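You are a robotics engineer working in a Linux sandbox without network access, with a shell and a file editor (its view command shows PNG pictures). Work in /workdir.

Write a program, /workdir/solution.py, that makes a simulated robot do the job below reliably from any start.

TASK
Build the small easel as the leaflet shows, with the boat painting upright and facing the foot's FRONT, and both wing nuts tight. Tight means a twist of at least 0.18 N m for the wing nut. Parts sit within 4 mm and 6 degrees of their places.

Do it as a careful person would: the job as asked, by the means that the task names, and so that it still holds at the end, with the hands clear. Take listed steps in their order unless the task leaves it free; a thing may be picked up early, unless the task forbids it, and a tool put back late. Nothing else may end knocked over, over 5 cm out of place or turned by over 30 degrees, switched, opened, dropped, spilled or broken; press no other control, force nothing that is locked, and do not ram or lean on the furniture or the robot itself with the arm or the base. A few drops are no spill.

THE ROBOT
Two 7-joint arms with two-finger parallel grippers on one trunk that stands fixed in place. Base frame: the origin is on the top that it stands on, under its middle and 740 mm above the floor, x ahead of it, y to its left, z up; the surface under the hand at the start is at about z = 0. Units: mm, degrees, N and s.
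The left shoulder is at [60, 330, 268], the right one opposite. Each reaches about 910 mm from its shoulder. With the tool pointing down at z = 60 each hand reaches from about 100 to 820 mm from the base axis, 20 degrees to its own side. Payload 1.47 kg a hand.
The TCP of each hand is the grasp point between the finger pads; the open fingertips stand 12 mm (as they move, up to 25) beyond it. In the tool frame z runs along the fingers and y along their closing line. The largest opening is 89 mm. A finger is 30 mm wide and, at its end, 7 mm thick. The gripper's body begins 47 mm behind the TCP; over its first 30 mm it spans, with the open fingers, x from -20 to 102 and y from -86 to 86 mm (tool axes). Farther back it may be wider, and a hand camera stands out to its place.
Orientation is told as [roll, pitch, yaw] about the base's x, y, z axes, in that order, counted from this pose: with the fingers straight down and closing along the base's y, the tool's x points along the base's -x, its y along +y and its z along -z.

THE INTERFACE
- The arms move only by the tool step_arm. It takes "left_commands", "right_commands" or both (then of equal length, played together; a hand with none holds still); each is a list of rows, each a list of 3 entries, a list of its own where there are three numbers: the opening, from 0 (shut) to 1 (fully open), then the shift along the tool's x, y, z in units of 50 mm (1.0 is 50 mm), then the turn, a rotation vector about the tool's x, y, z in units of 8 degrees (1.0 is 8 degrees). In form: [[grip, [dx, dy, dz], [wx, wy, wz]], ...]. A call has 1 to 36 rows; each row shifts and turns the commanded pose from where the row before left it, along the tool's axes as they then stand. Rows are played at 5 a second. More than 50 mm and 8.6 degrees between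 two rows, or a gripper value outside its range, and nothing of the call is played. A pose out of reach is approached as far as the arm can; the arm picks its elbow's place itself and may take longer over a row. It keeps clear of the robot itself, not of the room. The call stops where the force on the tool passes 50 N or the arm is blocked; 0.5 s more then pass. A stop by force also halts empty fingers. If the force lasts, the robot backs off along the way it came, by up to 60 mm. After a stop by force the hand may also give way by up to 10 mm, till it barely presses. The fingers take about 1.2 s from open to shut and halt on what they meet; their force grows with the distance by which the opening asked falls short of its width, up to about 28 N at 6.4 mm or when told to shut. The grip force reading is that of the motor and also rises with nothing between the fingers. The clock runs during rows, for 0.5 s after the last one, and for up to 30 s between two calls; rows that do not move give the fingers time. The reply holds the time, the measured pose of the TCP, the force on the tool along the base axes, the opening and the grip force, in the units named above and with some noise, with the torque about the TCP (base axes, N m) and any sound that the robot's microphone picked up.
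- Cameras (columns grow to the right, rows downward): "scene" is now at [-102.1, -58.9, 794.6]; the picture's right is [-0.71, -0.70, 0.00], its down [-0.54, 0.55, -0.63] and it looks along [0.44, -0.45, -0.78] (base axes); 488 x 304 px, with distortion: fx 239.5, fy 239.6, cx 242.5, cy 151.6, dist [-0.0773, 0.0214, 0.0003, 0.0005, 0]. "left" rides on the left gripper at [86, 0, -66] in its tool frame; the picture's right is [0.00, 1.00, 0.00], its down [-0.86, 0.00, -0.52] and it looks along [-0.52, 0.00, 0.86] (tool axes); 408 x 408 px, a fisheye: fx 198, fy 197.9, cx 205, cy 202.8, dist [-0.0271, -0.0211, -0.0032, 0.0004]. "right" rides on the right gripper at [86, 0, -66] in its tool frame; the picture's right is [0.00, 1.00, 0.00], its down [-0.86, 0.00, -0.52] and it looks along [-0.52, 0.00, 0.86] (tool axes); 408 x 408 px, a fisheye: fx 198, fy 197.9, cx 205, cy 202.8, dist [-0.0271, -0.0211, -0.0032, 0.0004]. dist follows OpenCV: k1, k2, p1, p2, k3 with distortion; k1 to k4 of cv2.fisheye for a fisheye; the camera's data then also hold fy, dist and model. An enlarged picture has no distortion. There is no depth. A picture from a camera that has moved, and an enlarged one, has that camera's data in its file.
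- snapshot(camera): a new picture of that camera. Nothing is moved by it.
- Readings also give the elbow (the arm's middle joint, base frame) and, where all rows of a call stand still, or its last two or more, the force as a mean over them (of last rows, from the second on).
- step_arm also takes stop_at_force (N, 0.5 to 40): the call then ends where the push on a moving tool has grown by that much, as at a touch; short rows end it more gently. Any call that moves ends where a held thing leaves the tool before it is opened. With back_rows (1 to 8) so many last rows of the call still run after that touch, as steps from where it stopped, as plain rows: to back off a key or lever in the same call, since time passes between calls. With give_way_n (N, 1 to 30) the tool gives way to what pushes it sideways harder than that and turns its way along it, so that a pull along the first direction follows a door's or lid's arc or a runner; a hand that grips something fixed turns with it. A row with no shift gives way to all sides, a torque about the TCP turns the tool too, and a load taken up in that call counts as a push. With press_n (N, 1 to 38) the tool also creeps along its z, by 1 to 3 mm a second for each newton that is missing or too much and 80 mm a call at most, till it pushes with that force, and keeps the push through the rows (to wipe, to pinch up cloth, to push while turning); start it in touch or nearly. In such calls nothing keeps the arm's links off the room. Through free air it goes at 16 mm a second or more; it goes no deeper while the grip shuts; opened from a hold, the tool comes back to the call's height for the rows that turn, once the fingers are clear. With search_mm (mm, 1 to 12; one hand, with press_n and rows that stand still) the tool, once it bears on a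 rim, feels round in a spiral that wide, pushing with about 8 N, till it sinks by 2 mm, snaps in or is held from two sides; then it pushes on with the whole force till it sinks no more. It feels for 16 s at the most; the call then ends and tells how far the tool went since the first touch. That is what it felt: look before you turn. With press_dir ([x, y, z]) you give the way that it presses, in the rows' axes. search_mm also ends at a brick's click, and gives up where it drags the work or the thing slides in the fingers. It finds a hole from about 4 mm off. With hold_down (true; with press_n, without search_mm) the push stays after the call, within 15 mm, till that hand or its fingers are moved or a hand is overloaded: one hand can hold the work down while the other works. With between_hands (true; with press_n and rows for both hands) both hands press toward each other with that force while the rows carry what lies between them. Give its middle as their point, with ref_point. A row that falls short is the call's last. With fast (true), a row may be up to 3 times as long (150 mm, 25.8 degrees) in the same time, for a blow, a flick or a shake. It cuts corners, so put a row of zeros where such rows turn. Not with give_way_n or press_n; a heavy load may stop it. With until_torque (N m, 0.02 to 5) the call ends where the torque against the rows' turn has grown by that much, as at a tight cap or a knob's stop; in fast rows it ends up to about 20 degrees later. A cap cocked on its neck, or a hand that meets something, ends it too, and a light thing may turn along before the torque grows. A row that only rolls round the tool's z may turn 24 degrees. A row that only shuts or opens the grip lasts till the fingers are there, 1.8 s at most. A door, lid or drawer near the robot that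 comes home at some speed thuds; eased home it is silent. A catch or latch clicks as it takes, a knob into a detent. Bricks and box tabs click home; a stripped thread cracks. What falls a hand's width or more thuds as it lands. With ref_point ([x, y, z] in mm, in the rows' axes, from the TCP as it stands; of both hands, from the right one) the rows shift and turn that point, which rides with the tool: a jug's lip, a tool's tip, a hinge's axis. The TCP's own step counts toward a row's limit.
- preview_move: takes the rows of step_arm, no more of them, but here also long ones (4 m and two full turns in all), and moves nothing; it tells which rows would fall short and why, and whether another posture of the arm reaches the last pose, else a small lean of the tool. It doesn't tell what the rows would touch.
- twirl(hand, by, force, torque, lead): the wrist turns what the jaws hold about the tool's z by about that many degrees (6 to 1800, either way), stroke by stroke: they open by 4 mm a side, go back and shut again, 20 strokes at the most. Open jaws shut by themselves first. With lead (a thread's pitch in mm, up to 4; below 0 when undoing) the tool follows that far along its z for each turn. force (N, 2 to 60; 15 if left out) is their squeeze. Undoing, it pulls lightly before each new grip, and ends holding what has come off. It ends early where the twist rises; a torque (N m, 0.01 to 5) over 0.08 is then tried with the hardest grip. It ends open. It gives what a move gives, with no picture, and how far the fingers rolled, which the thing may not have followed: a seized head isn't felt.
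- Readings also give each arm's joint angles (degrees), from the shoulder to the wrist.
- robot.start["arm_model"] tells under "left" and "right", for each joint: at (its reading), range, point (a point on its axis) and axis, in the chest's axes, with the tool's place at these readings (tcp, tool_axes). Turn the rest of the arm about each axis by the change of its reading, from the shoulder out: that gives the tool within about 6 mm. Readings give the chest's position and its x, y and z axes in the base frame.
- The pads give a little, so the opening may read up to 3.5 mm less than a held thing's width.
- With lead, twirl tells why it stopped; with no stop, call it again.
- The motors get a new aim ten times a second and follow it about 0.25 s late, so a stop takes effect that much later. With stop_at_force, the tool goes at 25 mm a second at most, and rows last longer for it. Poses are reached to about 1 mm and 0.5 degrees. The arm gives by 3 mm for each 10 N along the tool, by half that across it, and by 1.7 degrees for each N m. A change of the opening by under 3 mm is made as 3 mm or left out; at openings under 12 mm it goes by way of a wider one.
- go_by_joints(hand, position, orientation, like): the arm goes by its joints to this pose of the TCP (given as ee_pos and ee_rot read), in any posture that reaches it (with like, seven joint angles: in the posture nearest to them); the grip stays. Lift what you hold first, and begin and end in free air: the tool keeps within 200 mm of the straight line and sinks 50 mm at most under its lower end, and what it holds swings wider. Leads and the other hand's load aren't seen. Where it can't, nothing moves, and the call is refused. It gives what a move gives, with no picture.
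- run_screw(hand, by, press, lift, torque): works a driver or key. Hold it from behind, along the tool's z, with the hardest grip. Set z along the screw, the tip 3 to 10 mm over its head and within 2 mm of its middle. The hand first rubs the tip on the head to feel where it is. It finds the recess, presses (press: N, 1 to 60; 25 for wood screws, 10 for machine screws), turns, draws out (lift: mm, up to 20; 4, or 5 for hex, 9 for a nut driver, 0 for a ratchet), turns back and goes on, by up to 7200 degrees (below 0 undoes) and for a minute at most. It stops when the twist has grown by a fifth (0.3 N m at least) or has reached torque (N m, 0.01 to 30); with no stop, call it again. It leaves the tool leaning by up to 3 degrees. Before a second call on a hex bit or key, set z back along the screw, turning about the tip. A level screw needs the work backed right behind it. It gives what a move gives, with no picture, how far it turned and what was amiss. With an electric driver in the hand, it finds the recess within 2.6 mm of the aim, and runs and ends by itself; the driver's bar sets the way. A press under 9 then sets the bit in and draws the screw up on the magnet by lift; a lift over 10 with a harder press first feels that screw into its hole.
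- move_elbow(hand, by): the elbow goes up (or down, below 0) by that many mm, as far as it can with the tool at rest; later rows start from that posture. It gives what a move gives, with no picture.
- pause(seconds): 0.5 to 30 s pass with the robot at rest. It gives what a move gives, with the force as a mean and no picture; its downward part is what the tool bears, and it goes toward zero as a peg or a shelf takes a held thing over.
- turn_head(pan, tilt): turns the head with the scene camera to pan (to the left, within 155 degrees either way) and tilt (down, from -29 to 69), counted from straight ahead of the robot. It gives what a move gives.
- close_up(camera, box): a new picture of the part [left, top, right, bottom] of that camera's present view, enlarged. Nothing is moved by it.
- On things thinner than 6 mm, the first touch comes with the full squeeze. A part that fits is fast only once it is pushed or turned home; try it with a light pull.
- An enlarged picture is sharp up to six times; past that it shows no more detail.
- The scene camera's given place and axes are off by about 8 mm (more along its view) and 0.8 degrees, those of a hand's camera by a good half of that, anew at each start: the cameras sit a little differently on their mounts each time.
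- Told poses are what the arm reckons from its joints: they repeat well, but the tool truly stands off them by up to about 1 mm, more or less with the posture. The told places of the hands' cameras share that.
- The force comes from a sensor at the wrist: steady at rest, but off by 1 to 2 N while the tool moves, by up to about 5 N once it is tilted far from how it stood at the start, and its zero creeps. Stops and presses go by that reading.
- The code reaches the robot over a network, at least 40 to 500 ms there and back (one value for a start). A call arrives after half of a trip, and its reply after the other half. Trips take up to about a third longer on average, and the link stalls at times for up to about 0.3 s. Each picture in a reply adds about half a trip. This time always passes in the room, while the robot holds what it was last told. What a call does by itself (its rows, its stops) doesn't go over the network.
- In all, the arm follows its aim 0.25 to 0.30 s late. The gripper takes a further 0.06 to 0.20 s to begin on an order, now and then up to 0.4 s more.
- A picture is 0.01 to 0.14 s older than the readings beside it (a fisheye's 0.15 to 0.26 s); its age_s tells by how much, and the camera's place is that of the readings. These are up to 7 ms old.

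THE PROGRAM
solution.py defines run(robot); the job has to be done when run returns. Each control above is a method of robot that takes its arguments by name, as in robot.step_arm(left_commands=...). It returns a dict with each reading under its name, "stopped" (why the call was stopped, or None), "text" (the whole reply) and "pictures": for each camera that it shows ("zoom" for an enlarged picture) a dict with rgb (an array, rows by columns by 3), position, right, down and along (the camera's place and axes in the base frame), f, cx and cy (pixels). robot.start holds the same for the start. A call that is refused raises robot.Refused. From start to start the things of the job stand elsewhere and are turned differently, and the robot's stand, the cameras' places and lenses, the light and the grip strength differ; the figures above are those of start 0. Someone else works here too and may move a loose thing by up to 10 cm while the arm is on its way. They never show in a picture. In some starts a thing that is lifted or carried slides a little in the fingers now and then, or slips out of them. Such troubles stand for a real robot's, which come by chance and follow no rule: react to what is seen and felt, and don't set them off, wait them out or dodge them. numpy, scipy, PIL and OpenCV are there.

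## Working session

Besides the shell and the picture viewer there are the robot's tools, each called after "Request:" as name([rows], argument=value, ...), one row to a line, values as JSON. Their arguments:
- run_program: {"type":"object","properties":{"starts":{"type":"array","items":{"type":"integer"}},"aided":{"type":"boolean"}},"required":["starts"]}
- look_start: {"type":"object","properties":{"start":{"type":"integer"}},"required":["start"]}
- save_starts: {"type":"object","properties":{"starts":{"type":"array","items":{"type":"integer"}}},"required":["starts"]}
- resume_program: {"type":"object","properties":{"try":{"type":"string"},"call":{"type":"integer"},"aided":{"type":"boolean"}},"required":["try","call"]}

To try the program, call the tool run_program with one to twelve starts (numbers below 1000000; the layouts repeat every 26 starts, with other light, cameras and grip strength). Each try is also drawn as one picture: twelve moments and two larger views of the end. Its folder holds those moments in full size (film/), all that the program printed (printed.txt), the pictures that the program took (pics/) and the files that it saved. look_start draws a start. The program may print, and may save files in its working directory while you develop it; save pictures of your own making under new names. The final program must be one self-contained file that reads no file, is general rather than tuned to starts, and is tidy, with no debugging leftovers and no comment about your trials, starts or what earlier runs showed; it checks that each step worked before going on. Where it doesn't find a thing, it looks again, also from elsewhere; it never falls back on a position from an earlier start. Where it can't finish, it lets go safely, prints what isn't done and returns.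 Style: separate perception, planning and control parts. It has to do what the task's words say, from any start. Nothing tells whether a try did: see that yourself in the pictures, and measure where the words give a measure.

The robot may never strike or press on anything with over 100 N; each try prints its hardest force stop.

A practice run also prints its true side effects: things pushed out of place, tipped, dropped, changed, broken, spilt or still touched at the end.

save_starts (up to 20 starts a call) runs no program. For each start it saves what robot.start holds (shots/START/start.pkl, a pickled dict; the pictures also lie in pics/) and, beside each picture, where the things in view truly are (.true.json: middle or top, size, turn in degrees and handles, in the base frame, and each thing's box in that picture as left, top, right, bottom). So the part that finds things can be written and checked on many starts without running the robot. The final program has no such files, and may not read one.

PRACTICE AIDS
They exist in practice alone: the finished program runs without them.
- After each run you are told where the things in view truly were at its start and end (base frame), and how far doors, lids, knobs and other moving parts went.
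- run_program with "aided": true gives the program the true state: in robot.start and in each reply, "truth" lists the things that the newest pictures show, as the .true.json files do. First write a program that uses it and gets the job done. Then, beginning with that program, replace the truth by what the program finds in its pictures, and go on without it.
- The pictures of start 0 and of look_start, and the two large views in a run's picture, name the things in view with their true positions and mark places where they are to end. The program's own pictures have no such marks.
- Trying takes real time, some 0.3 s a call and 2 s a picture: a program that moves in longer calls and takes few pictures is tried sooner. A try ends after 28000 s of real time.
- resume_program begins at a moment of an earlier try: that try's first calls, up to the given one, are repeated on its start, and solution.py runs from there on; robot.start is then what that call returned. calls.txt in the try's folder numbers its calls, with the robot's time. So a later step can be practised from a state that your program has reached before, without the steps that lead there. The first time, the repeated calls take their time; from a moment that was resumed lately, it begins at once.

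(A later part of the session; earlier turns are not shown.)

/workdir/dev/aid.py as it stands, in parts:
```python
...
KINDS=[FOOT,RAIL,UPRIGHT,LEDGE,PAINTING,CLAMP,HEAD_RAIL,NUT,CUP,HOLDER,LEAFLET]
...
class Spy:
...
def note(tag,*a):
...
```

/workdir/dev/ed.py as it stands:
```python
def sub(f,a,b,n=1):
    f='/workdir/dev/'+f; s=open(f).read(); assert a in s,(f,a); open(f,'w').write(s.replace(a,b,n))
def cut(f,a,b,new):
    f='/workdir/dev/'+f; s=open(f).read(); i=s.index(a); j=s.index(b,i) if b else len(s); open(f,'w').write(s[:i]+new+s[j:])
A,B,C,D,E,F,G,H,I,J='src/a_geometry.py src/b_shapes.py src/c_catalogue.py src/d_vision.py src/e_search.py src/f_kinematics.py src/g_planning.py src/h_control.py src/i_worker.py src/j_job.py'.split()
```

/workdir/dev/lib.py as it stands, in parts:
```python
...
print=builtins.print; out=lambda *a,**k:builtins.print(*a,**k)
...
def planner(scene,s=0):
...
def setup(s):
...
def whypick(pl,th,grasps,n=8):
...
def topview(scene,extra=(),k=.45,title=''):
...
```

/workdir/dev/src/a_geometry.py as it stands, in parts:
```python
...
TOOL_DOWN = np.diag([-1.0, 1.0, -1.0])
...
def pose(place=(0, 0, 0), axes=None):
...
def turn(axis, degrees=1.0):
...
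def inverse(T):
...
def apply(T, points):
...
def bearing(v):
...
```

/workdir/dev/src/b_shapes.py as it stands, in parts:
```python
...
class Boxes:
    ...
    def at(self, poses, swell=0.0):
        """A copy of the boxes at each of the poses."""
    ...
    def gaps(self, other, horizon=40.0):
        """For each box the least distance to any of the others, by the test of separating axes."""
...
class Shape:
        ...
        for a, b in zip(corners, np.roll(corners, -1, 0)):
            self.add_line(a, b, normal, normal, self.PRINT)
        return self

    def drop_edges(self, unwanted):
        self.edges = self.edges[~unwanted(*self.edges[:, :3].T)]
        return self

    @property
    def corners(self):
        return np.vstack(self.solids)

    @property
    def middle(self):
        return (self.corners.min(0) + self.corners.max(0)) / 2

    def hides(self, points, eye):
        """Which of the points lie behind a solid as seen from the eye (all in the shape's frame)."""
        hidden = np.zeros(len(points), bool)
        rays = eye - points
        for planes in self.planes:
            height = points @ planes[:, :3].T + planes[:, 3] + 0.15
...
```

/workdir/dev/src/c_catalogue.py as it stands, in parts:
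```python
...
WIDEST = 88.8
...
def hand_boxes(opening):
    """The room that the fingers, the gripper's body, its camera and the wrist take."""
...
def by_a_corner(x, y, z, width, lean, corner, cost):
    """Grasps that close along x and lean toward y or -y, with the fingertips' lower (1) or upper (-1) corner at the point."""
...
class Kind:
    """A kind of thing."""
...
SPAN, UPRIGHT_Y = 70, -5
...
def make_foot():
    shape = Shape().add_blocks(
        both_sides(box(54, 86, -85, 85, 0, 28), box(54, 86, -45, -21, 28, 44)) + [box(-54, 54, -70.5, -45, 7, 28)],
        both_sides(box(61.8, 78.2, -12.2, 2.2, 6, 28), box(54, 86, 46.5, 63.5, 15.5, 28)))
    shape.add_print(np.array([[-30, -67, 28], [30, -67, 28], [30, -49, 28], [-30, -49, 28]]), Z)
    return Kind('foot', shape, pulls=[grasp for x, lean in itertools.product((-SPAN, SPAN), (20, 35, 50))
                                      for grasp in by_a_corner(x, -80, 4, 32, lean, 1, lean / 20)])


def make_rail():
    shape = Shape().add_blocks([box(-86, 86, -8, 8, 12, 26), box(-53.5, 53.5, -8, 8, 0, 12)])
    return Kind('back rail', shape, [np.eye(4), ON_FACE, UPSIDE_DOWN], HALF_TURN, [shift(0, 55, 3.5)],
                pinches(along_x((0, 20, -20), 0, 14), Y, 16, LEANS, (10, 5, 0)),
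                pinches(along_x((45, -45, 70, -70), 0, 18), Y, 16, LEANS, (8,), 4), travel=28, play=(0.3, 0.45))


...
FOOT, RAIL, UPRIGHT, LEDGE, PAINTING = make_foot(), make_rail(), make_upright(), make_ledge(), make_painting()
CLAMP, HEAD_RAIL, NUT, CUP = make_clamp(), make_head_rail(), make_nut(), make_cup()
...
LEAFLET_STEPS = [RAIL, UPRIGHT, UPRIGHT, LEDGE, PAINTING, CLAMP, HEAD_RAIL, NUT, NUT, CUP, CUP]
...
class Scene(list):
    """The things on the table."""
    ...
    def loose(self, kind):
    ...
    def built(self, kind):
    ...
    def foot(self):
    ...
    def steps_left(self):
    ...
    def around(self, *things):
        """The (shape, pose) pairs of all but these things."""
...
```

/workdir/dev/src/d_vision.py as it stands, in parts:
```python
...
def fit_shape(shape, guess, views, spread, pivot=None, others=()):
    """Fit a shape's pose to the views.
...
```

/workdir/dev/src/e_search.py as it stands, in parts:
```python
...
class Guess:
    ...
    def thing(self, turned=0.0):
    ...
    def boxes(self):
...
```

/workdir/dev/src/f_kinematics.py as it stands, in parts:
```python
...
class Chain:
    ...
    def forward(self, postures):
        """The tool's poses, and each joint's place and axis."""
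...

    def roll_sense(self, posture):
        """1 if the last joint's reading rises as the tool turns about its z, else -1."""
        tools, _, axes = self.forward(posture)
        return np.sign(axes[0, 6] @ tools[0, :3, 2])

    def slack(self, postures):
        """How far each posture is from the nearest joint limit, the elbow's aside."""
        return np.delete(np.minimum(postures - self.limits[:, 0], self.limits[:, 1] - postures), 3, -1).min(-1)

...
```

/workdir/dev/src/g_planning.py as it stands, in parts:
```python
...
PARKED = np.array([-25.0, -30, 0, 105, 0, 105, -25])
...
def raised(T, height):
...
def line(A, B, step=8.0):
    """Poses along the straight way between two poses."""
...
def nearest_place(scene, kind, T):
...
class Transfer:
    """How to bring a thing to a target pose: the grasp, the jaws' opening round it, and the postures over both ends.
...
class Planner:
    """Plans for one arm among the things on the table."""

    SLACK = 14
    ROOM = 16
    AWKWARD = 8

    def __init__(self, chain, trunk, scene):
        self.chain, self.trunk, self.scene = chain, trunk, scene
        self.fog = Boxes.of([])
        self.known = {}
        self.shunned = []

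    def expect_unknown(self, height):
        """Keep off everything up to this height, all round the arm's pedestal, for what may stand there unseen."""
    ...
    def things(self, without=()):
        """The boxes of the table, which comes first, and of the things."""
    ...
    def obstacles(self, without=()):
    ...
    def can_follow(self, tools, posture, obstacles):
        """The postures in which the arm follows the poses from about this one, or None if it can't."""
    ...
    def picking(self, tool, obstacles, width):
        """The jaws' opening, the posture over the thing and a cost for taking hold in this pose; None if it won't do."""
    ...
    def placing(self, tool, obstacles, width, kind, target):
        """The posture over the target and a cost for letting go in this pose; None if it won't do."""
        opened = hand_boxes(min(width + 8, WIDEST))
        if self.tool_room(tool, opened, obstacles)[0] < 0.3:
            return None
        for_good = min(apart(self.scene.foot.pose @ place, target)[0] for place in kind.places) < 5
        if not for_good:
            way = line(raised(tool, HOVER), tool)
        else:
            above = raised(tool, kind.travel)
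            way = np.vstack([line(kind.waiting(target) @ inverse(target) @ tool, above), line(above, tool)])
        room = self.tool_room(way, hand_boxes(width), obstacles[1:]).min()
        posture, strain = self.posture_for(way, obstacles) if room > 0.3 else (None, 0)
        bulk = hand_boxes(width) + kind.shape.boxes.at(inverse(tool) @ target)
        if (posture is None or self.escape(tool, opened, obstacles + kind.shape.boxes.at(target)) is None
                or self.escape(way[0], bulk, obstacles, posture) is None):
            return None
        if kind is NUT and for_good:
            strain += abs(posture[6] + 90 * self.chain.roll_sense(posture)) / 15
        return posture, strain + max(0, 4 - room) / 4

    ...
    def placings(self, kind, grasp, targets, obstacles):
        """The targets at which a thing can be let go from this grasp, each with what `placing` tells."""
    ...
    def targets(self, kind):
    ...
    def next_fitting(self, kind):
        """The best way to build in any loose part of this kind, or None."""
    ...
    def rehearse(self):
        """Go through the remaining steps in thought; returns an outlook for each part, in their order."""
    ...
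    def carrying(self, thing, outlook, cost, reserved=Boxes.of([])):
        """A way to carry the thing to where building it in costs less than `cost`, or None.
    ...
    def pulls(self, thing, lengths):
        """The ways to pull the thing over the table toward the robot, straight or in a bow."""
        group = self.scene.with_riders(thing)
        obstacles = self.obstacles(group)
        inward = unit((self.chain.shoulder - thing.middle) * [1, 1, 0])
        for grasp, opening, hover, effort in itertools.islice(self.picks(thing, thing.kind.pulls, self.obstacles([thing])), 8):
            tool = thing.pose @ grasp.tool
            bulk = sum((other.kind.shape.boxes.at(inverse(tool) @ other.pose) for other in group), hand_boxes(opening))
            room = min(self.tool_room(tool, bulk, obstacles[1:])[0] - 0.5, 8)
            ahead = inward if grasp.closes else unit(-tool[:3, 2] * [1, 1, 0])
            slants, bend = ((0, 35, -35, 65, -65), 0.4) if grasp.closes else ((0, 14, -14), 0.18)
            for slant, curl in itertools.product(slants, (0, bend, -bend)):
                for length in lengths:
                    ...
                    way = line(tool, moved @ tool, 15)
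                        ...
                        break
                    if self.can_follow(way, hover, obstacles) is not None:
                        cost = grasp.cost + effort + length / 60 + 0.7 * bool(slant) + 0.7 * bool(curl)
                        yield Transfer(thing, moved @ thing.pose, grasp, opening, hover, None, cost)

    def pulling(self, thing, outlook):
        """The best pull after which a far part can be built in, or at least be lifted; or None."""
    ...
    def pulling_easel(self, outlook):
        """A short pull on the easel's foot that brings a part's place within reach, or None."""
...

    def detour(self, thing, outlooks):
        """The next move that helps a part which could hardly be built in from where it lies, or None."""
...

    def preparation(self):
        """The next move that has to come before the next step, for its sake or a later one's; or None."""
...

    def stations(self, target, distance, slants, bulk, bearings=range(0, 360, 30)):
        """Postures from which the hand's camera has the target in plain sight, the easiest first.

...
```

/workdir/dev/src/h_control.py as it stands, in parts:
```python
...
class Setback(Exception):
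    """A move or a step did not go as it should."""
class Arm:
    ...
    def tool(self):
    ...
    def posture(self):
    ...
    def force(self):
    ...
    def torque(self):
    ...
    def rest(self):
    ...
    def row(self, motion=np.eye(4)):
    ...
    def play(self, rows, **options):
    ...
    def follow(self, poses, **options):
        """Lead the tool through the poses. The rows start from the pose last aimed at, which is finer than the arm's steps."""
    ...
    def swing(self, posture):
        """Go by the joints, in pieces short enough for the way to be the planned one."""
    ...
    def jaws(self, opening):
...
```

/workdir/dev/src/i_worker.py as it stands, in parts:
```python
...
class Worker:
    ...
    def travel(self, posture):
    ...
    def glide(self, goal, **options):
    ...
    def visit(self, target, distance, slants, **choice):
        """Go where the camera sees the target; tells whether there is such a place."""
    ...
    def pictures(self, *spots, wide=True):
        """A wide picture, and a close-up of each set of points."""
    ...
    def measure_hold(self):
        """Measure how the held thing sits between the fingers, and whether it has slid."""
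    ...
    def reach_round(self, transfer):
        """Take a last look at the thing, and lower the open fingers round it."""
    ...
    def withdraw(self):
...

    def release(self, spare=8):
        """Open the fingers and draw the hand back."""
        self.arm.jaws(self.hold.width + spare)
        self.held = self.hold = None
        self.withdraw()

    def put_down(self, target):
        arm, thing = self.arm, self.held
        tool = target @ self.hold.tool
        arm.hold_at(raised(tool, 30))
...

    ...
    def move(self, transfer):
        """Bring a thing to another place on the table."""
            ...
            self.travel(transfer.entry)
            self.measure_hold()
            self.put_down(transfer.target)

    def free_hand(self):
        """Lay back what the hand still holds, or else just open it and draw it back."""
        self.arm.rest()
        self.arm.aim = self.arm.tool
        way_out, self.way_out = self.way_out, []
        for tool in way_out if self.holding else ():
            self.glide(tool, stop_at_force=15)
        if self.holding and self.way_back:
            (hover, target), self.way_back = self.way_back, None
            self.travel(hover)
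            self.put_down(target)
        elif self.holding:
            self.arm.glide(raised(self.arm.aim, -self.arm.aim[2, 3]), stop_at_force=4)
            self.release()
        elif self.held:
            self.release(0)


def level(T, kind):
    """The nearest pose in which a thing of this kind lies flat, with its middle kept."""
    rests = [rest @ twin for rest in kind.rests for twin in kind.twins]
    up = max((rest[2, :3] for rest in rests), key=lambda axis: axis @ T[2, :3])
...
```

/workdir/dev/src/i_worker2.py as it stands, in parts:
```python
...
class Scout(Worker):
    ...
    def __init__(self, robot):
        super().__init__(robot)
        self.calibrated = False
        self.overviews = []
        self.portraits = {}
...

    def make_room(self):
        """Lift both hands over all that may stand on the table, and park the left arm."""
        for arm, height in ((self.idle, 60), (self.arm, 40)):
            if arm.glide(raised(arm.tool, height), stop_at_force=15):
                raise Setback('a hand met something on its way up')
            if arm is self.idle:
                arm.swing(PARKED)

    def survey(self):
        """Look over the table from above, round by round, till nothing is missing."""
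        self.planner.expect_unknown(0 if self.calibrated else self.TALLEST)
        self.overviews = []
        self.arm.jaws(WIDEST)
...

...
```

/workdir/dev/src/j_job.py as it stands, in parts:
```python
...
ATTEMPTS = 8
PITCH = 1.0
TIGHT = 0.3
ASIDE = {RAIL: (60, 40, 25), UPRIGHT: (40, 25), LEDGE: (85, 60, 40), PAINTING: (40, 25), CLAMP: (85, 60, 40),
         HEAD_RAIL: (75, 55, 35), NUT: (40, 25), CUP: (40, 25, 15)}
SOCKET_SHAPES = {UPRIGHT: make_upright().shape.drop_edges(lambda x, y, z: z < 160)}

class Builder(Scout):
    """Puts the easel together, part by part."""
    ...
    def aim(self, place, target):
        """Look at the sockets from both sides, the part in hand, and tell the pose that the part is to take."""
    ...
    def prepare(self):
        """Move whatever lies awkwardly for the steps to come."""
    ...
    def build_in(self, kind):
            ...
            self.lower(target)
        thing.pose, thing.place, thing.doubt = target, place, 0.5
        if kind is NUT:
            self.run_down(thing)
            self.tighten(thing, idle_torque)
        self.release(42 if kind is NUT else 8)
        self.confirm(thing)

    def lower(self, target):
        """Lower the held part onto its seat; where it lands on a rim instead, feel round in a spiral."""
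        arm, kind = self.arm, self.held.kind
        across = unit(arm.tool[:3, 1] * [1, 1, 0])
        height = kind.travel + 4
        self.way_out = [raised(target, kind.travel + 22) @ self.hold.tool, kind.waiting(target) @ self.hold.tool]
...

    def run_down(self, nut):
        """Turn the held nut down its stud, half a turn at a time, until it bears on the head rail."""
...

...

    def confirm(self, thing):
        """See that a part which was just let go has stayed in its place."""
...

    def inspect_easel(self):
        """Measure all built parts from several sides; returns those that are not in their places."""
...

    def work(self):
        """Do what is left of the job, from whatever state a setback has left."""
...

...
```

```bash
sleep 200; cat /tmp/bash_jobs.1000/d20b32473774/stdout /tmp/bash_jobs.1000/d20b32473774/stderr
```

```text
 0  back:0/1.8 upri:0/1.1 upri:0/1.8 ledg:0/0.9 pain:1/1.8 canv:0/0.5 head:0/0.2 wing:0/0.9 [wing:1/3.4] wing:0/0.6 dipp:1/1.4 dipp:1/2.0 28s
 1  back:0/0.1 upri:0/2.0 upri:0/2.9 ledg:0/1.0 pain:1/1.9 canv:1/4.2 head:0/0.2 wing:0/0.5 [wing:0/3.9] wing:0/0.4 dipp:1/1.3 dipp:1/1.4 21s
 2  back:0/0.2 upri:0/1.0 upri:0/2.0 ledg:0/1.1 pain:1/2.2 canv:0/0.1 head:0/0.2 wing:0/0.6 wing:0/0.9 dipp:1/1.3 dipp:1/1.4 21s
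 3  back:0/0.1 upri:0/0.3 upri:0/0.4 [rake90:5.0] ledg:0/4.7 pain:1/1.8 canv:0/0.2 head:0/0.1 wing:0/0.7 wing:0/0.8 dipp:1/1.3 dipp:1/2.1 54s
 4  [ledg:2/3.4] [canv:0/5.2] back:1/2.7 upri:0/0.7 upri:0/1.5 ledg:0/2.2 pain:1/1.8 canv:0/1.6 head:0/0.1 wing:0/0.6 [wing:0/2.4] wing:0/0.9 dipp:1/1.3 dipp:2/3.0 46s
 5  [ledg:2/2.3] back:0/0.1 upri:0/0.3 upri:0/0.3 ledg:0/0.9 pain:1/1.4 canv:0/1.1 head:0/0.1 wing:0/0.5 wing:0/0.8 dipp:1/1.3 [foot40:2.4] dipp:1/1.9 56s
 6  [ledg:4/6.9] back:0/1.3 upri:1/2.3 upri:4/6.5 ledg:0/1.3 pain:1/1.6 canv:0/0.2 head:0/0.1 [wing:1/4.2] wing:0/0.2 [wing:1/4.2] wing:0/0.5 dipp:1/1.3 dipp:1/1.5 44s
 7  [head:2/5.1] back:0/0.2 upri:0/1.5 upri:1/2.1 ledg:0/1.2 pain:1/1.6 canv:0/0.6 head:2/2.1 wing:0/0.7 [wing:0/3.1] wing:0/0.8 dipp:1/1.3 dipp:1/1.3 34s
 8  [rake90:6.3] back:0/0.6 upri:0/0.5 upri:FAIL ledg:0/1.2 pain:1/1.8 canv:0/0.2 head:0/0.2 wing:0/0.6 wing:0/0.6 dipp:1/1.3 dipp:1/1.7 57s
 9  [rake30:3.4] back:0/2.1 upri:0/0.5 upri:0/0.9 ledg:3/3.4 pain:1/2.2 canv:0/0.2 head:0/0.1 wing:0/0.4 wing:0/0.9 dipp:1/1.3 dipp:2/3.1 31s
10  [rake30:2.7] [ledg:2/2.3] [canv:2/6.0] back:0/0.1 upri:0/1.3 upri:0/3.4 ledg:0/1.1 pain:1/2.0 canv:1/1.4 head:0/0.1 wing:0/0.6 wing:0/0.7 dipp:1/1.3 dipp:1/1.4 57s
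11  [rake30:2.7] [ledg:2/2.1] back:0/1.0 upri:0/1.8 upri:1/3.2 ledg:0/1.3 pain:1/1.4 canv:1/1.3 head:0/0.2 wing:0/0.3 wing:0/0.6 dipp:1/1.5 dipp:1/2.5 43s
12  [rake30:3.4] [canv:0/0.3] back:0/0.3 upri:0/2.4 upri:2/4.9 ledg:0/1.5 pain:1/1.4 canv:0/0.5 head:0/0.1 [wing:0/4.5] wing:0/0.1 [wing:2/3.7] wing:0/0.6 dipp:1/1.3 dipp:1/1.4 56s
13  [rake30:2.3] back:0/0.8 upri:0/0.3 upri:1/1.5 ledg:0/1.0 pain:1/2.2 canv:0/0.2 head:0/0.2 wing:0/0.5 wing:0/0.7 dipp:1/1.4 dipp:1/1.4 34s
14  [ledg:1/1.6] back:0/0.1 upri:0/0.3 upri:0/1.3 ledg:0/2.9 pain:1/2.0 canv:0/0.4 head:0/0.1 wing:0/0.9 wing:0/1.1 dipp:1/1.6 dipp:1/3.6 33s
15  [rake60:4.7] back:0/0.1 upri:0/0.9 upri:1/1.8 ledg:0/2.3 pain:1/1.9 canv:0/0.1 head:0/0.2 wing:0/0.4 [wing:1/3.2] wing:0/0.8 dipp:1/1.3 dipp:1/1.4 37s
16  back:0/0.2 upri:0/1.5 upri:0/3.8 [rake120:7.0] ledg:0/0.9 pain:1/1.7 canv:2/3.3 head:0/2.0 [wing:0/3.4] wing:0/0.2 [wing:1/4.1] wing:0/0.8 dipp:1/1.3 dipp:1/1.4 73s
17  [head:0/0.2] back:0/0.1 upri:0/0.4 upri:0/0.4 ledg:0/1.4 pain:1/1.5 canv:0/2.8 head:0/1.1 wing:0/0.4 [wing:0/1.6] wing:0/0.6 dipp:1/1.3 dipp:1/1.9 47s
18  back:0/0.1 upri:0/0.5 upri:1/1.5 [rake90:4.7] ledg:0/0.9 pain:1/1.5 canv:0/0.2 head:0/0.2 wing:0/0.2 wing:0/0.8 dipp:1/1.3 dipp:1/1.8 54s
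19  [canv:0/0.6] back:0/0.2 upri:0/1.0 upri:0/2.0 ledg:0/1.3 pain:1/1.4 canv:0/0.8 head:0/0.2 wing:0/0.4 wing:0/1.0 dipp:1/1.3 dipp:1/1.5 29s
20  [upri:0/0.3] back:0/0.2 upri:0/2.1 upri:1/2.3 [rake90:5.6] ledg:0/0.9 pain:1/1.8 canv:0/0.2 head:0/0.2 wing:0/0.4 wing:0/0.6 dipp:1/1.3 dipp:1/1.4 83s
21  [rake30:2.7] [ledg:2/2.3] [canv:2/3.2] back:0/1.6 upri:1/1.9 upri:1/3.1 ledg:0/1.2 pain:1/1.7 canv:1/2.3 head:0/0.2 wing:0/0.5 wing:0/0.7 dipp:1/1.3 dipp:1/1.4 52s
22  [ledg:4/3.9] back:0/1.2 upri:1/1.7 upri:1/3.1 ledg:0/1.0 pain:1/1.2 canv:0/0.5 head:0/1.7 wing:0/0.4 wing:0/0.8 dipp:1/1.3 dipp:1/1.3 35s
23  [rake30:3.7] [ledg:2/1.7] back:0/0.3 upri:0/2.1 upri:1/3.1 ledg:0/1.1 pain:1/2.0 canv:0/0.1 head:0/0.2 wing:0/0.3 wing:0/0.4 dipp:1/1.3 dipp:1/1.4 51s
24  [ledg:2/7.2] [canv:0/0.2] back:0/0.2 upri:0/1.5 upri:1/2.8 ledg:0/1.3 pain:1/1.3 canv:0/0.5 head:0/0.2 wing:0/0.6 wing:0/1.0 dipp:1/1.3 dipp:1/1.4 56s
25  [canv:1/7.0] back:0/0.2 upri:1/2.6 upri:0/3.2 ledg:0/2.7 pain:1/2.0 canv:0/1.7 head:0/2.2 wing:0/0.7 wing:0/1.0 dipp:1/1.3 dipp:1/1.6 39s

real	9m55.306s
user	19m24.774s
sys	0m2.695s
```

```bash
cd /workdir/dev && python - <<'E'
from lib import *
# own-shape collisions of grasps
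for k in KINDS:
    for nm in('grasps','carries','pulls'):
        G=getattr(k,nm); bad=[]
        for g in G:
            gap=hand_boxes(min(g.width+6,WIDEST)).at(g.tool).gaps(k.shape.boxes).min()
            if gap<0.5: bad.append((round(gap,1),g.tool[:3,3].round().tolist(),g.tool[:3,2].round(2).tolist()))
        if G: print(k.name,nm,len(G),len(bad),bad[:3])
scene,pl=setup(8)
tr=pl.preparation(); scene.move(tr.thing,tr.target)
for kind in LEAFLET_STEPS[:2]:
    tr=pl.next_fitting(kind); tr.thing.pose=tr.target; tr.thing.place=nearest_place(scene,kind,tr.target); tr.thing.doubt=.5; print(kind.name,tr.thing.place[:3,3])
th=scene.loose(UPRIGHT)[0]
print(th.middle, bearing(th.pose[:3,2]), scene.foot.pose[:3,3], bearing(scene.foot.pose[:3,0]))
whypick(pl,th,UPRIGHT.grasps,30)
ob=pl.obstacles([th])
for g in sorted(UPRIGHT.grasps,key=lambda g:g.cost)[:30]:
    print(g.cost,g.tool[:3,3].round(),g.tool[:3,2].round(2),[round(p[2],1) for p in pl.placings(UPRIGHT,g,pl.targets(UPRIGHT),ob)], pl.picking(th.pose@g.tool,ob,20) is not None)
s0,_=setup(8)
cv2.imwrite('/tmp/a.png',np.hstack([topview(s0),topview(scene)]))
E
```

```text
foot pulls 24 12 [(np.float64(-10.0), [-70.0, -73.0, 33.0], [0.0, 0.34, -0.94]), (np.float64(-10.0), [-70.0, -73.0, 33.0], [0.0, 0.34, -0.94]), (np.float64(-10.0), [-70.0, -81.0, 33.0], [0.0, 0.57, -0.82])]
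back rail grasps 90 0 []
back rail carries 40 0 []
upright grasps 50 0 []
upright carries 50 0 []
ledge grasps 4 2 [(np.float64(0.4), [0.0, -16.0, 37.0], [0.0, 0.0, -1.0]), (np.float64(0.4), [0.0, -16.0, 37.0], [0.0, 0.0, -1.0])]
ledge carries 40 0 []
ledge pulls 100 10 [(np.float64(0.1), [0.0, -38.0, 27.0], [0.0, -0.81, -0.59]), (np.float64(0.1), [0.0, -38.0, 27.0], [0.0, -0.81, -0.59]), (np.float64(0.1), [25.0, -38.0, 27.0], [0.0, -0.81, -0.59])]
painting grasps 140 0 []
canvas clamp grasps 60 0 []
canvas clamp carries 40 0 []
head rail grasps 90 0 []
head rail carries 80 0 []
wing nut grasps 2 0 []
wing nut carries 20 0 []
dipper cup grasps 216 192 [(np.float64(-2.2), [-10.0, -4.0, 43.0], [0.47, 0.17, -0.87]), (np.float64(-2.2), [10.0, 4.0, 43.0], [-0.47, -0.17, -0.87]), (np.float64(-2.2), [-12.0, -4.0, 47.0], [0.47, 0.17, -0.87])]
dipper cup carries 18 16 [(np.float64(-2.2), [0.0, 0.0, 38.0], [0.0, 0.0, -1.0]), (np.float64(-2.2), [0.0, 0.0, 38.0], [0.0, 0.0, -1.0]), (np.float64(-4.6), [0.0, 0.0, 38.0], [0.0, 0.0, -1.0])]
back rail [ 0.  55.   3.5]
upright [70. -5.  6.]
[ 731. -464.    7.] -141.00000000000003 [ 575. -326.    0.] 151.0
  pick 0.0 [  0. -25. 117.] lean 35 None [(-1.1, 'ledge', 1), (2.1, 'table', 0)] [-17.  47.   0.  89.  54.  36. -98.] True [40.]
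  pick 1.0 [  0. -25. 137.] lean 35 None [(-1.1, 'ledge', 1), (2.1, 'table', 0)] [ -18.   45.    0.   91.   55.   36. -101.] True [40.]
  pick 1.0 [  0. -24. 124.] lean 45 None [(-2.3, 'ledge', 1), (2.1, 'table', 0)] [ -19.   47.    0.   91.   72.   39. -116.] True [40.]
  pick 2.0 [  0. -25.  97.] lean 35 None [(-1.1, 'ledge', 1), (2.1, 'table', 0)] [-15.  49.   0.  85.  53.  36. -96.] True [40.]
  pick 2.0 [  0. -24. 144.] lean 45 None [(-2.4, 'ledge', 1), (2.1, 'table', 0)] [ -21.   45.    0.   94.   72.   40. -118.] True [40.]
  pick 2.0 [  0. -24. 111.] lean 25 None [(0.0, 'ledge', 1), (2.1, 'table', 0)] [-15.  48.   0.  84.  34.  37. -80.] True [40.]
  pick 3.0 [  0. -25. 157.] lean 35 None [(-1.1, 'ledge', 1), (2.1, 'table', 0)] [ -20.   43.    0.   94.   56.   37. -104.] True [40.]
  pick 3.0 [  0. -24. 104.] lean 45 None [(-2.0, 'ledge', 1), (2.1, 'table', 0)] [ -18.   49.    0.   88.   71.   39. -113.] True [40.]
  pick 3.0 [  0. -24. 131.] lean 25 None [(0.0, 'ledge', 1), (2.1, 'table', 0)] [-16.  46.   0.  88.  36.  37. -83.] True [40.]
  pick 3.0 [  0. -23. 106.] lean 15 None [(0.7, 'ledge', 1), (2.1, 'table', 0)] [-13.  51.   0.  77.  17.  44. -64.] True [40.]
  pick 4.0 [  0. -25. 177.] lean 35 None [(-1.1, 'ledge', 1), (2.1, 'table', 0)] [ -22.   42.    0.   97.   56.   37. -106.] True [40.]
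  pick 4.0 [  0. -24. 164.] lean 45 None [(-2.4, 'ledge', 1), (2.1, 'table', 0)] [ -23.   44.    0.   96.   72.   41. -120.] True [40.]
  pick 4.0 [  0. -24.  91.] lean 25 None [(0.0, 'ledge', 1), (2.1, 'table', 0)] [-14.  50.   0.  81.  33.  38. -77.] True [40.]
  pick 4.0 [  0. -23. 126.] lean 15 None [(0.7, 'ledge', 1), (2.1, 'table', 0)] [-15.  49.   0.  81.  18.  42. -66.] True [40.]
  pick 4.0 [  0. -20. 100.] lean -0 None [(1.1, 'ledge', 1), (2.1, 'table', 0)] [-10.  61.   0.  57.   0.  62. -49.] True [19.]
  pick 5.0 [  0. -24. 184.] lean 45 None [(-2.4, 'ledge', 1), (2.1, 'table', 0)] [ -25.   42.    0.   98.   72.   42. -121.] True [27.]
  pick 5.0 [  0. -24. 151.] lean 25 None [(0.0, 'ledge', 1), (2.1, 'table', 0)] [-18.  44.   0.  91.  37.  36. -85.] True [40.]
  pick 5.0 [  0. -23.  86.] lean 15 None [(0.7, 'ledge', 1), (2.1, 'table', 0)] [-12.  54.   0.  72.  16.  46. -62.] True [35.]
  pick 5.0 [  0. -20. 120.] lean -0 None [(1.1, 'ledge', 1), (2.1, 'table', 0)] [-11.  57.   0.  64.   0.  59. -50.] True [28.]
  pick 6.0 [  0. -24. 171.] lean 25 None [(0.0, 'ledge', 1), (2.1, 'table', 0)] [-19.  43.   0.  94.  38.  36. -88.] True [40.]
  pick 6.0 [  0. -23. 146.] lean 15 None [(0.7, 'ledge', 1), (2.1, 'table', 0)] [-16.  47.   0.  85.  19.  41. -68.] True [40.]
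  pick 6.0 [  0. -20.  80.] lean -0 None [(1.1, 'ledge', 1), (2.1, 'table', 0)] [ -9.  66.   0.  48.   0.  66. -48.] True [7.]
  pick 7.0 [  0. -23. 166.] lean 15 None [(0.7, 'ledge', 1), (2.1, 'table', 0)] [-17.  45.   0.  89.  20.  40. -71.] True [40.]
  pick 7.0 [  0. -20. 140.] lean -0 None [(1.1, 'ledge', 1), (2.1, 'table', 0)] [-13.  54.   0.  70.   0.  56. -52.] True [36.]
  pick 8.0 [  0. -20. 160.] lean -0 None [(1.1, 'ledge', 1), (2.1, 'table', 0)] [-14.  51.   0.  75.   0.  54. -53.] True [40.]
0 [  0.  25. 117.] [ 0.   -0.82 -0.57] [np.float64(0.0)] False
0 [  0. -25. 117.] [ 0.    0.82 -0.57] [np.float64(0.0)] False
1 [  0.  25. 137.] [ 0.   -0.82 -0.57] [np.float64(0.0)] False
1 [  0. -25. 137.] [ 0.    0.82 -0.57] [np.float64(0.0)] False
1 [  0.  24. 124.] [ 0.   -0.71 -0.71] [np.float64(0.0), np.float64(0.4)] False
1 [  0. -24. 124.] [ 0.    0.71 -0.71] [np.float64(0.4), np.float64(0.0)] False
2 [ 0. 25. 97.] [ 0.   -0.82 -0.57] [np.float64(0.0)] False
2 [  0. -25.  97.] [ 0.    0.82 -0.57] [np.float64(0.0)] False
2 [  0.  24. 144.] [ 0.   -0.71 -0.71] [np.float64(0.0), np.float64(0.9)] False
2 [  0. -24. 144.] [ 0.    0.71 -0.71] [np.float64(0.9), np.float64(0.0)] False
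2 [  0.  24. 111.] [ 0.   -0.91 -0.42] [np.float64(0.1)] False
2 [  0. -24. 111.] [ 0.    0.91 -0.42] [np.float64(0.1)] False
3 [  0.  25. 157.] [ 0.   -0.82 -0.57] [np.float64(0.0)] False
3 [  0. -25. 157.] [ 0.    0.82 -0.57] [np.float64(0.0)] False
3 [  0.  24. 104.] [ 0.   -0.71 -0.71] [np.float64(0.0), np.float64(0.0)] False
3 [  0. -24. 104.] [ 0.    0.71 -0.71] [np.float64(0.0), np.float64(0.0)] False
3 [  0.  24. 131.] [ 0.   -0.91 -0.42] [np.float64(0.1)] False
3 [  0. -24. 131.] [ 0.    0.91 -0.42] [np.float64(0.1)] False
3 [  0.  23. 106.] [ 0.   -0.97 -0.26] [] False
3 [  0. -23. 106.] [ 0.    0.97 -0.26] [] False
4 [  0.  25. 177.] [ 0.   -0.82 -0.57] [np.float64(0.0)] False
4 [  0. -25. 177.] [ 0.    0.82 -0.57] [np.float64(0.0)] False
4 [  0.  24. 164.] [ 0.   -0.71 -0.71] [np.float64(0.0), np.float64(1.9)] False
4 [  0. -24. 164.] [ 0.    0.71 -0.71] [np.float64(1.9), np.float64(0.0)] False
4 [ 0. 24. 91.] [ 0.   -0.91 -0.42] [np.float64(0.2)] False
4 [  0. -24.  91.] [ 0.    0.91 -0.42] [np.float64(0.2)] False
4 [  0.  23. 126.] [ 0.   -0.97 -0.26] [] False
4 [  0. -23. 126.] [ 0.    0.97 -0.26] [] False
4 [  0.  20. 100.] [ 0. -1. -0.] [] False
4 [  0. -20. 100.] [ 0.  1. -0.] [] False
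```

View /tmp/a.png

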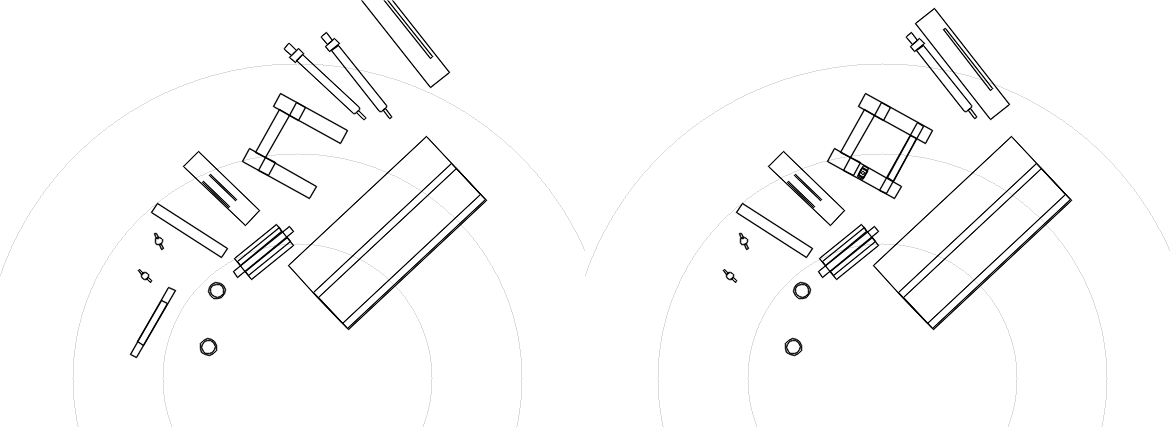

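```bash
cd /workdir/dev && cp -r src /tmp/src_044 && python - <<'E'
from ed import *
S='src/i_worker2.py'
# foot pulls
cut(C,"    return Kind('foot', shape, pulls=","\n\n\ndef make_rail","""    by_an_end = [grasp for x, lean in itertools.product((-SPAN, SPAN), (5, 20, 35))
                 for grasp in by_a_corner(x, -73.5, 4 + 32 * np.sin(np.radians(lean)), 32, lean, -1, lean / 20)]
    return Kind('foot', shape, pulls=by_an_end)""")
# pulls keep finger room
sub(G,"""        obstacles = self.obstacles(group)
        inward =""","""        obstacles = self.obstacles(group)
        parts = self.things([other for other in self.scene if other in group or other.kind not in LEAFLET_STEPS])[1:]
        inward =""")
sub(G,"""                    if self.can_follow(way, hover, obstacles) is not None:
""","""                    crowding = thing.kind.shape.boxes.at(moved @ thing.pose).gaps(parts).min() < self.FINGER_ROOM
                    if not crowding and self.can_follow(way, hover, obstacles) is not None:
""")
sub(G,"    ROOM = 16\n","    ROOM = 16\n    FINGER_ROOM = 18\n")
cut(G,"    def detour(self","    def stations","""    def room_needed(self, thing, outlooks):
        \"\"\"The room that has to be free for the fingers round a part or, if it lies far off, for pulling it nearer.\"\"\"
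        alone = Scene(other for other in self.scene if other is thing or other not in outlooks)
        pull = Planner(self.chain, self.trunk, alone).pulling(thing, outlooks[thing])
        if pull is None:
            return thing.kind.shape.boxes.at(thing.pose, self.FINGER_ROOM)
        moving = hand_boxes(pull.opening).at(pull.grasp.tool) + thing.kind.shape.boxes
        return moving.at(line(thing.pose, pull.target, 20), 10) + thing.kind.shape.boxes.at(pull.target, self.FINGER_ROOM)

    def detour(self, thing, outlooks):
        \"\"\"The next move that helps a part which could hardly be built in from where it lies, or None.\"\"\"
        outlook = outlooks[thing]
        transfer = self.carrying(thing, outlook, outlook.cost - 3) or self.pulling(thing, outlook)
        if transfer or outlook.planner.pulling(outlook.double, outlook) or (outlook.cost < np.inf and not thing.kind.pulls):
            return transfer
        room = self.room_needed(thing, outlooks)
        in_the_way = [other for other in outlooks if other is not thing and other.kind.shape.boxes.at(other.pose).gaps(room).min() < 0]
        return next(filter(None, (self.carrying(other, outlooks[other], 2 * self.AWKWARD, room) for other in in_the_way)), None)

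    def preparation(self):
        \"\"\"The next move that has to come before the next step, for its sake or a later one's; or None.\"\"\"
        outlooks = self.rehearse()
        hindered = (thing for thing, outlook in outlooks.items() if outlook.cost > self.AWKWARD)
        transfer = next(filter(None, (self.detour(thing, outlooks) for thing in hindered)), None)
        first = next(iter(outlooks.values()), None)
        return transfer or (self.pulling_easel(first) if first and first.cost == np.inf else None)

    def regripping(self, nut):
        \"\"\"How to take hold again of a nut on its stud, with the wrist free to turn it on; or None.\"\"\"
        picks = self.picks(nut, NUT.grasps, self.obstacles([nut, *self.scene.built(UPRIGHT)]))
        transfers = [Transfer(nut, nut.pose, grasp, opening, hover, None, abs(self.chain.roll(hover) + 10))
                     for grasp, opening, hover, _ in picks]
        return min(transfers, key=lambda transfer: transfer.cost, default=None)

""")
sub(G,"abs(posture[6] + 90 * self.chain.roll_sense(posture)) / 15","abs(self.chain.roll(posture) + 90) / 15")
cut(F,"    def roll_sense","    def slack","""    def roll(self, posture):
        \"\"\"The last joint's angle, counted so that it rises as the tool turns about its z.\"\"\"
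        tools, _, axes = self.forward(posture)
        return posture[6] * np.sign(axes[0, 6] @ tools[0, :3, 2])

""")
sub(H,"""    @property
    def opening(self):""","""    @property
    def roll(self):
        return self.chain.roll(self.posture)

    @property
    def opening(self):""")
# releasing
cut(I,"    def release(self","    def put_down","""    def release(self, spare=8):
        \"\"\"Open the fingers if they are shut, and draw the hand back.\"\"\"
        if not self.arm.grip:
            self.arm.jaws(self.arm.opening + spare)
        self.held = self.hold = None
        self.way_out, self.way_back = [], None
        self.withdraw()

""")
cut(I,"    def free_hand(self","\n\ndef level","""    def free_hand(self):
        \"\"\"Lay back what the hand still holds, or else just open it and draw it back.\"\"\"
        self.arm.rest()
        self.arm.aim = self.arm.tool
        way_out, self.way_out = self.way_out, []
        for tool in way_out if self.holding else ():
            self.glide(tool, stop_at_force=15)
        if self.holding and self.way_back:
            (hover, target), self.way_back = self.way_back, None
            self.travel(hover)
            self.put_down(target)
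            return
        if self.holding:
            self.arm.glide(raised(self.arm.aim, -self.arm.aim[2, 3]), stop_at_force=4)
        if self.held:
            self.scene.remove(self.held)
        self.release()
""")
# the job
sub(J,"PITCH = 1.0\nTIGHT = 0.3\n","PITCH = 1.0\nTHREAD = 5.0\nLAST_ROLL = 85\nTIGHT = 0.3\n")
cut(J,"        thing.pose, thing.place, thing.doubt = target, place, 0.5","    def lower","""        if kind is NUT:
            centre = apply(self.arm.aim, inverse(self.hold.tool)[:3, 3] * [1, 0, 1])
            target = pose((*centre[:2], target[2, 3])) @ turn(Z, bearing(thing.pose[:3, 0]))
        thing.pose, thing.place, thing.doubt = target, place, 0.5
        self.held = None
        if kind is NUT:
            self.fasten(thing, idle_torque)
        self.release(42 if kind is NUT else 8)
        self.confirm(thing)

""")
sub(J,"""                self.measure_hold()
                self.way_out = []
                return
""","""                self.glide(raised(arm.aim, arm.tool[2, 3] - arm.aim[2, 3]))
                self.measure_hold()
                return
""")
cut(J,"    def run_down","    def confirm","""    def fasten(self, nut, idle_torque):
        \"\"\"Run the gripped nut down its stud, half a turn at a time, and tighten it.\"\"\"
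        for _ in range(24):
            if self.arm.roll > LAST_ROLL - 10:
                self.grip_anew(nut)
            if self.turn_on(nut) and self.tighten(nut, idle_torque):
                self.tight.append(nut)
                return
        raise Setback('a wing nut does not come tight')

    def screw(self, nut, angle):
        \"\"\"Reckon where a nut is after it was turned clockwise by the angle.\"\"\"
        lowest = (self.scene.foot.pose @ nut.place)[2, 3] - THREAD
        nut.pose = raised(nut.pose @ turn(Z, -angle), max(-PITCH * angle / 360, lowest - nut.pose[2, 3]))

    def turn_on(self, nut):
        \"\"\"Turn the gripped nut as far as the wrist goes; tells whether it came to bear before that.\"\"\"
        arm = self.arm
        axis, roll = pose(nut.pose[:3, 3]), arm.roll
        angles = np.linspace(0, LAST_ROLL - roll, int((LAST_ROLL - roll) / 8) + 2)[1:]
        stopped = arm.follow([axis @ turn(Z, -angle) @ inverse(axis) @ arm.aim for angle in angles], press_n=3, until_torque=0.07)
        self.screw(nut, arm.roll - roll)
        note('stroke', arm.tool[2, 3] - (nut.pose @ NUT.grasps[0].tool)[2, 3], arm.force, arm.torque, arm.roll, bool(stopped))  # DEV
        return bool(stopped)

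    def grip_anew(self, nut):
        \"\"\"Let go of the nut, turn back by half a turn and grip its wings again, a little higher if the hub was caught.\"\"\"
        arm = self.arm
        arm.jaws(46)
        upright = pose(nut.pose[:3, 3] + (NUT.grasps[0].tool[2, 3] + 0.8) * Z, TOOL_DOWN)
        tool = upright @ turn(Z, bearing(-X) - bearing(arm.aim[:3, 0]))
        arm.aim = raised(arm.aim, arm.tool[2, 3] - arm.aim[2, 3])
        if arm.follow([tool @ turn(Z, -angle) for angle in range(0, 181, 20)]):
            raise Setback('the fingers met something beside the wing nut')
        for _ in range(3):
            arm.jaws(0)
            if abs(arm.opening - NUT.grasps[0].width) < 2.5:
                return
            note('hub', arm.opening)  # DEV
            arm.jaws(46)
            nut.pose = raised(nut.pose, 2)
            self.glide(raised(arm.aim, 2))
        raise Setback('the wings of the nut are not between the fingers')

    def tighten(self, nut, idle_torque):
        \"\"\"Turn the nut on in small steps, pressing down so that the easel stays put; tells whether it came tight.\"\"\"
        arm = self.arm
        arm.aim, roll, twist = arm.tool, arm.roll, 0
        arm.play([arm.row()] * 6, press_n=10)
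        while twist < TIGHT and arm.roll < roll + 60 and not arm.follow([arm.aim @ turn(Z, 2.5)]):
            arm.rest()
            twist = arm.torque[2] - idle_torque
            note('tighten', arm.force, arm.torque, arm.roll, arm.opening)  # DEV
        self.screw(nut, arm.roll - roll)
        arm.aim = raised(arm.aim, arm.tool[2, 3] - arm.aim[2, 3] - 0.3 * arm.force[2])
        self.glide(raised(arm.aim, 3))
        return twist >= TIGHT

    def refasten(self, nut):
        \"\"\"Find how a nut that was left slack on its stud is turned, take hold of it again and fasten it.\"\"\"
        self.visit(nut.middle, 190, (31, 15, 45))
        views = self.pictures(apply(nut.pose, NUT.shape.corners), wide=False)
        fits = [fit_shape(NUT.shape, nut.pose @ turn(Z, yaw), views, [2, 2, 1, 0.3, 0.3, 15], others=self.scene.around(nut))
                for yaw in range(0, 180, 30)]
        nut.pose = level(max(fits, key=lambda fit: fit.merit).pose, NUT)
        transfer = self.planner.regripping(nut)
        if transfer is None:
            raise Setback('the arm has no way to a slack wing nut')
        self.reach_round(transfer)
        idle_torque = self.arm.torque[2]
        self.arm.jaws(0)
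        nut.pose, nut.doubt = pose((*self.arm.aim[:2, 3], nut.pose[2, 3])) @ turn(Z, bearing(self.arm.aim[:3, 0])), 0.5
        self.fasten(nut, idle_torque)
        self.release(42)

""")
cut(J,"    def work(self)",None,"""    def slack_nuts(self):
        return [nut for nut in self.scene.built(NUT) if nut not in self.tight]

    def work(self):
        \"\"\"Do what is left of the job, from whatever state a setback has left.\"\"\"
        self.free_hand()
        self.survey()
        for nut in self.slack_nuts():
            self.refasten(nut)
        self.prepare()
        for kind in self.scene.steps_left():
            self.build_in(kind)
        self.inspect_easel()

    def undone(self):
        return ([f'the {kind.name} is not fitted' for kind in self.scene.steps_left()]
                + ['a wing nut is not tight' for _ in self.slack_nuts()])


def run(robot):
    robot = Spy(robot)  # DEV
    builder = Builder(robot)
    _B[0] = builder  # DEV
    for _ in range(ATTEMPTS):
        try:
            builder.work()
            break
        except (Setback, robot.Refused) as trouble:
            print(f'Setback: {trouble}.')
            note('SETBACK', trouble, builder.arm.readings['stopped'], builder.arm.tool[:3, 3], builder.arm.opening)  # DEV
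    else:
        with contextlib.suppress(Setback, robot.Refused):
            builder.free_hand()
    undone = builder.undone()
    print('Not done: ' + '; '.join(undone) + '.' if undone else 'The easel is built, and both wing nuts are tight.')
""")
cut(S,"    def make_room","    def survey","""    def make_room(self):
        \"\"\"Lift both hands over all that may stand on the table, and park the left arm.\"\"\"
        for arm, height in ((self.idle, 60), (self.arm, 40)):
            if arm.glide(raised(arm.tool, height), stop_at_force=15):
                raise Setback('a hand met something on its way up')
            if arm is self.idle:
                arm.swing(PARKED)
        self.parked = True

""")
sub(S,"        self.calibrated = False\n","        self.parked = self.calibrated = False\n")
sub(S,"        self.planner.expect_unknown(0 if self.calibrated else self.TALLEST)\n","        if not self.parked:\n            self.make_room()\n        self.planner.expect_unknown(0 if self.calibrated else self.TALLEST)\n")
E
cat src/b_shapes.py | sed -n 1,90p; python build.py; python tplan.py 8 5 | cut -c1-260
```

```text
# ======================================================================================
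# Shapes: what the things look like and how much room they take
# ======================================================================================

@dataclass
class Boxes:
    """Rounded boxes, each with a frame, half sizes and a radius by which it is swollen."""

    frames: np.ndarray
    halves: np.ndarray
    radii: np.ndarray

    @classmethod
    def of(cls, boxes, frame=np.eye(4), radius=0.0):
        boxes = np.reshape(boxes, (-1, 3, 2))
        frames = np.reshape([frame @ pose(middle) for middle in boxes.mean(2)], (-1, 4, 4))
        return cls(frames, (boxes[..., 1] - boxes[..., 0]) / 2, np.full(len(boxes), float(radius)))

    def __add__(self, other):
        return Boxes(*(np.concatenate(pair) for pair in zip(vars(self).values(), vars(other).values())))

    def __getitem__(self, rows):
        return Boxes(*(values[rows] for values in vars(self).values()))

    def at(self, poses, swell=0.0):
        """A copy of the boxes at each of the poses."""
        poses = np.reshape(poses, (-1, 1, 4, 4))
        return Boxes((poses @ self.frames).reshape(-1, 4, 4), np.tile(self.halves, (len(poses), 1)),
                     np.tile(self.radii + swell, len(poses)))

    def gaps(self, other, horizon=40.0):
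        """For each box the least distance to any of the others, by the test of separating axes."""
        offsets = np.einsum('mnk,nkj->mnj', self.frames[:, None, :3, 3] - other.frames[:, :3, 3], other.frames[:, :3, :3])
        rough = np.linalg.norm(np.maximum(np.abs(offsets) - other.halves, 0), axis=2) - other.radii
        mine, theirs = np.nonzero(rough < horizon + (np.linalg.norm(self.halves, axis=1) + self.radii)[:, None])
        a, b, t = other.halves[theirs], self.halves[mine], offsets[mine, theirs]
        R = other.frames[theirs, :3, :3].transpose(0, 2, 1) @ self.frames[mine, :3, :3]
        size = np.abs(R)
        by_first = np.abs(t) - a - np.einsum('kij,kj->ki', size, b)
        by_second = np.abs(np.einsum('ki,kij->kj', t, R)) - b - np.einsum('ki,kij->kj', a, size)
        u, v = [1, 2, 0], [2, 0, 1]
        by_edges = (np.abs(t[:, v, None] * R[:, u] - t[:, u, None] * R[:, v])
                    - a[:, u, None] * size[:, v] - a[:, v, None] * size[:, u]
                    - b[:, None, u] * size[:, :, v] - b[:, None, v] * size[:, :, u])
        by_edges = np.where(size < 0.999, by_edges / np.sqrt(np.maximum(1 - R * R, 1e-6)), -np.inf)
        found = np.c_[by_first, by_second, by_edges.reshape(-1, 9)].max(1) - self.radii[mine] - other.radii[theirs]
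        least = np.full(len(self.radii), horizon)
        np.minimum.at(least, mine, found)
        return least


def capsules(starts, ends, radius):
    along = unit(ends - starts)
    across = unit(np.cross(along, [0.3, 0.5, 0.81]))
    frames = np.tile(np.eye(4), (len(starts), 1, 1))
    frames[:, :3] = np.stack([across, np.cross(along, across), along, (starts + ends) / 2], -1)
    return Boxes(frames, np.outer(np.linalg.norm(ends - starts, axis=1) / 2, Z), np.full(len(starts), float(radius)))


class Shape:
    """Convex solids, with points along their edges for matching against pictures.

    A row of `edges` holds a point, its tangent, the normals of the two faces that meet
    there, its kind, and whether it is of a warm colour, as `warm` stood when it was added.
    """

    RIDGE, GROOVE, ROUND, PRINT = range(4)

    def __init__(self, spacing=2.5, warm=True):
        self.spacing, self.warm = spacing, warm
        self.edges = np.zeros((0, 14))
        self.solids = []
        self.planes = []
        self.boxes = Boxes.of([])

    @classmethod
    def of(cls, boxes):
        shape = cls()
        for frame, half in zip(boxes.frames, boxes.halves + boxes.radii[:, None]):
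            shape.add_solid(box_corners(np.c_[-half, half]), frame)
        return shape

    def add_solid(self, corners, frame=np.eye(4)):
        self.boxes += Boxes.of(np.c_[np.min(corners, 0), np.max(corners, 0)], frame)
        corners = apply(frame, corners)
        self.solids.append(corners)
        self.planes.append(np.unique(ConvexHull(corners).equations.round(5), axis=0))
        return self
2435 lines
 8  [rake60:5.8] [ledg:1/1.3] back:0/0.6 upri:0/0.5 upri:0/0.5 ledg:0/1.0 pain:1/1.7 canv:0/0.2 head:0/0.2 wing:0/0.6 wing:0/0.6 dipp:1/1.3 dipp:1/1.7 55s
 5  [ledg:2/2.3] back:0/0.1 upri:0/0.3 upri:0/0.3 ledg:0/0.9 pain:1/1.4 canv:0/1.1 head:0/0.1 wing:0/0.5 wing:0/0.8 dipp:1/1.3 [foot40:1.6] dipp:1/1.9 58s
```

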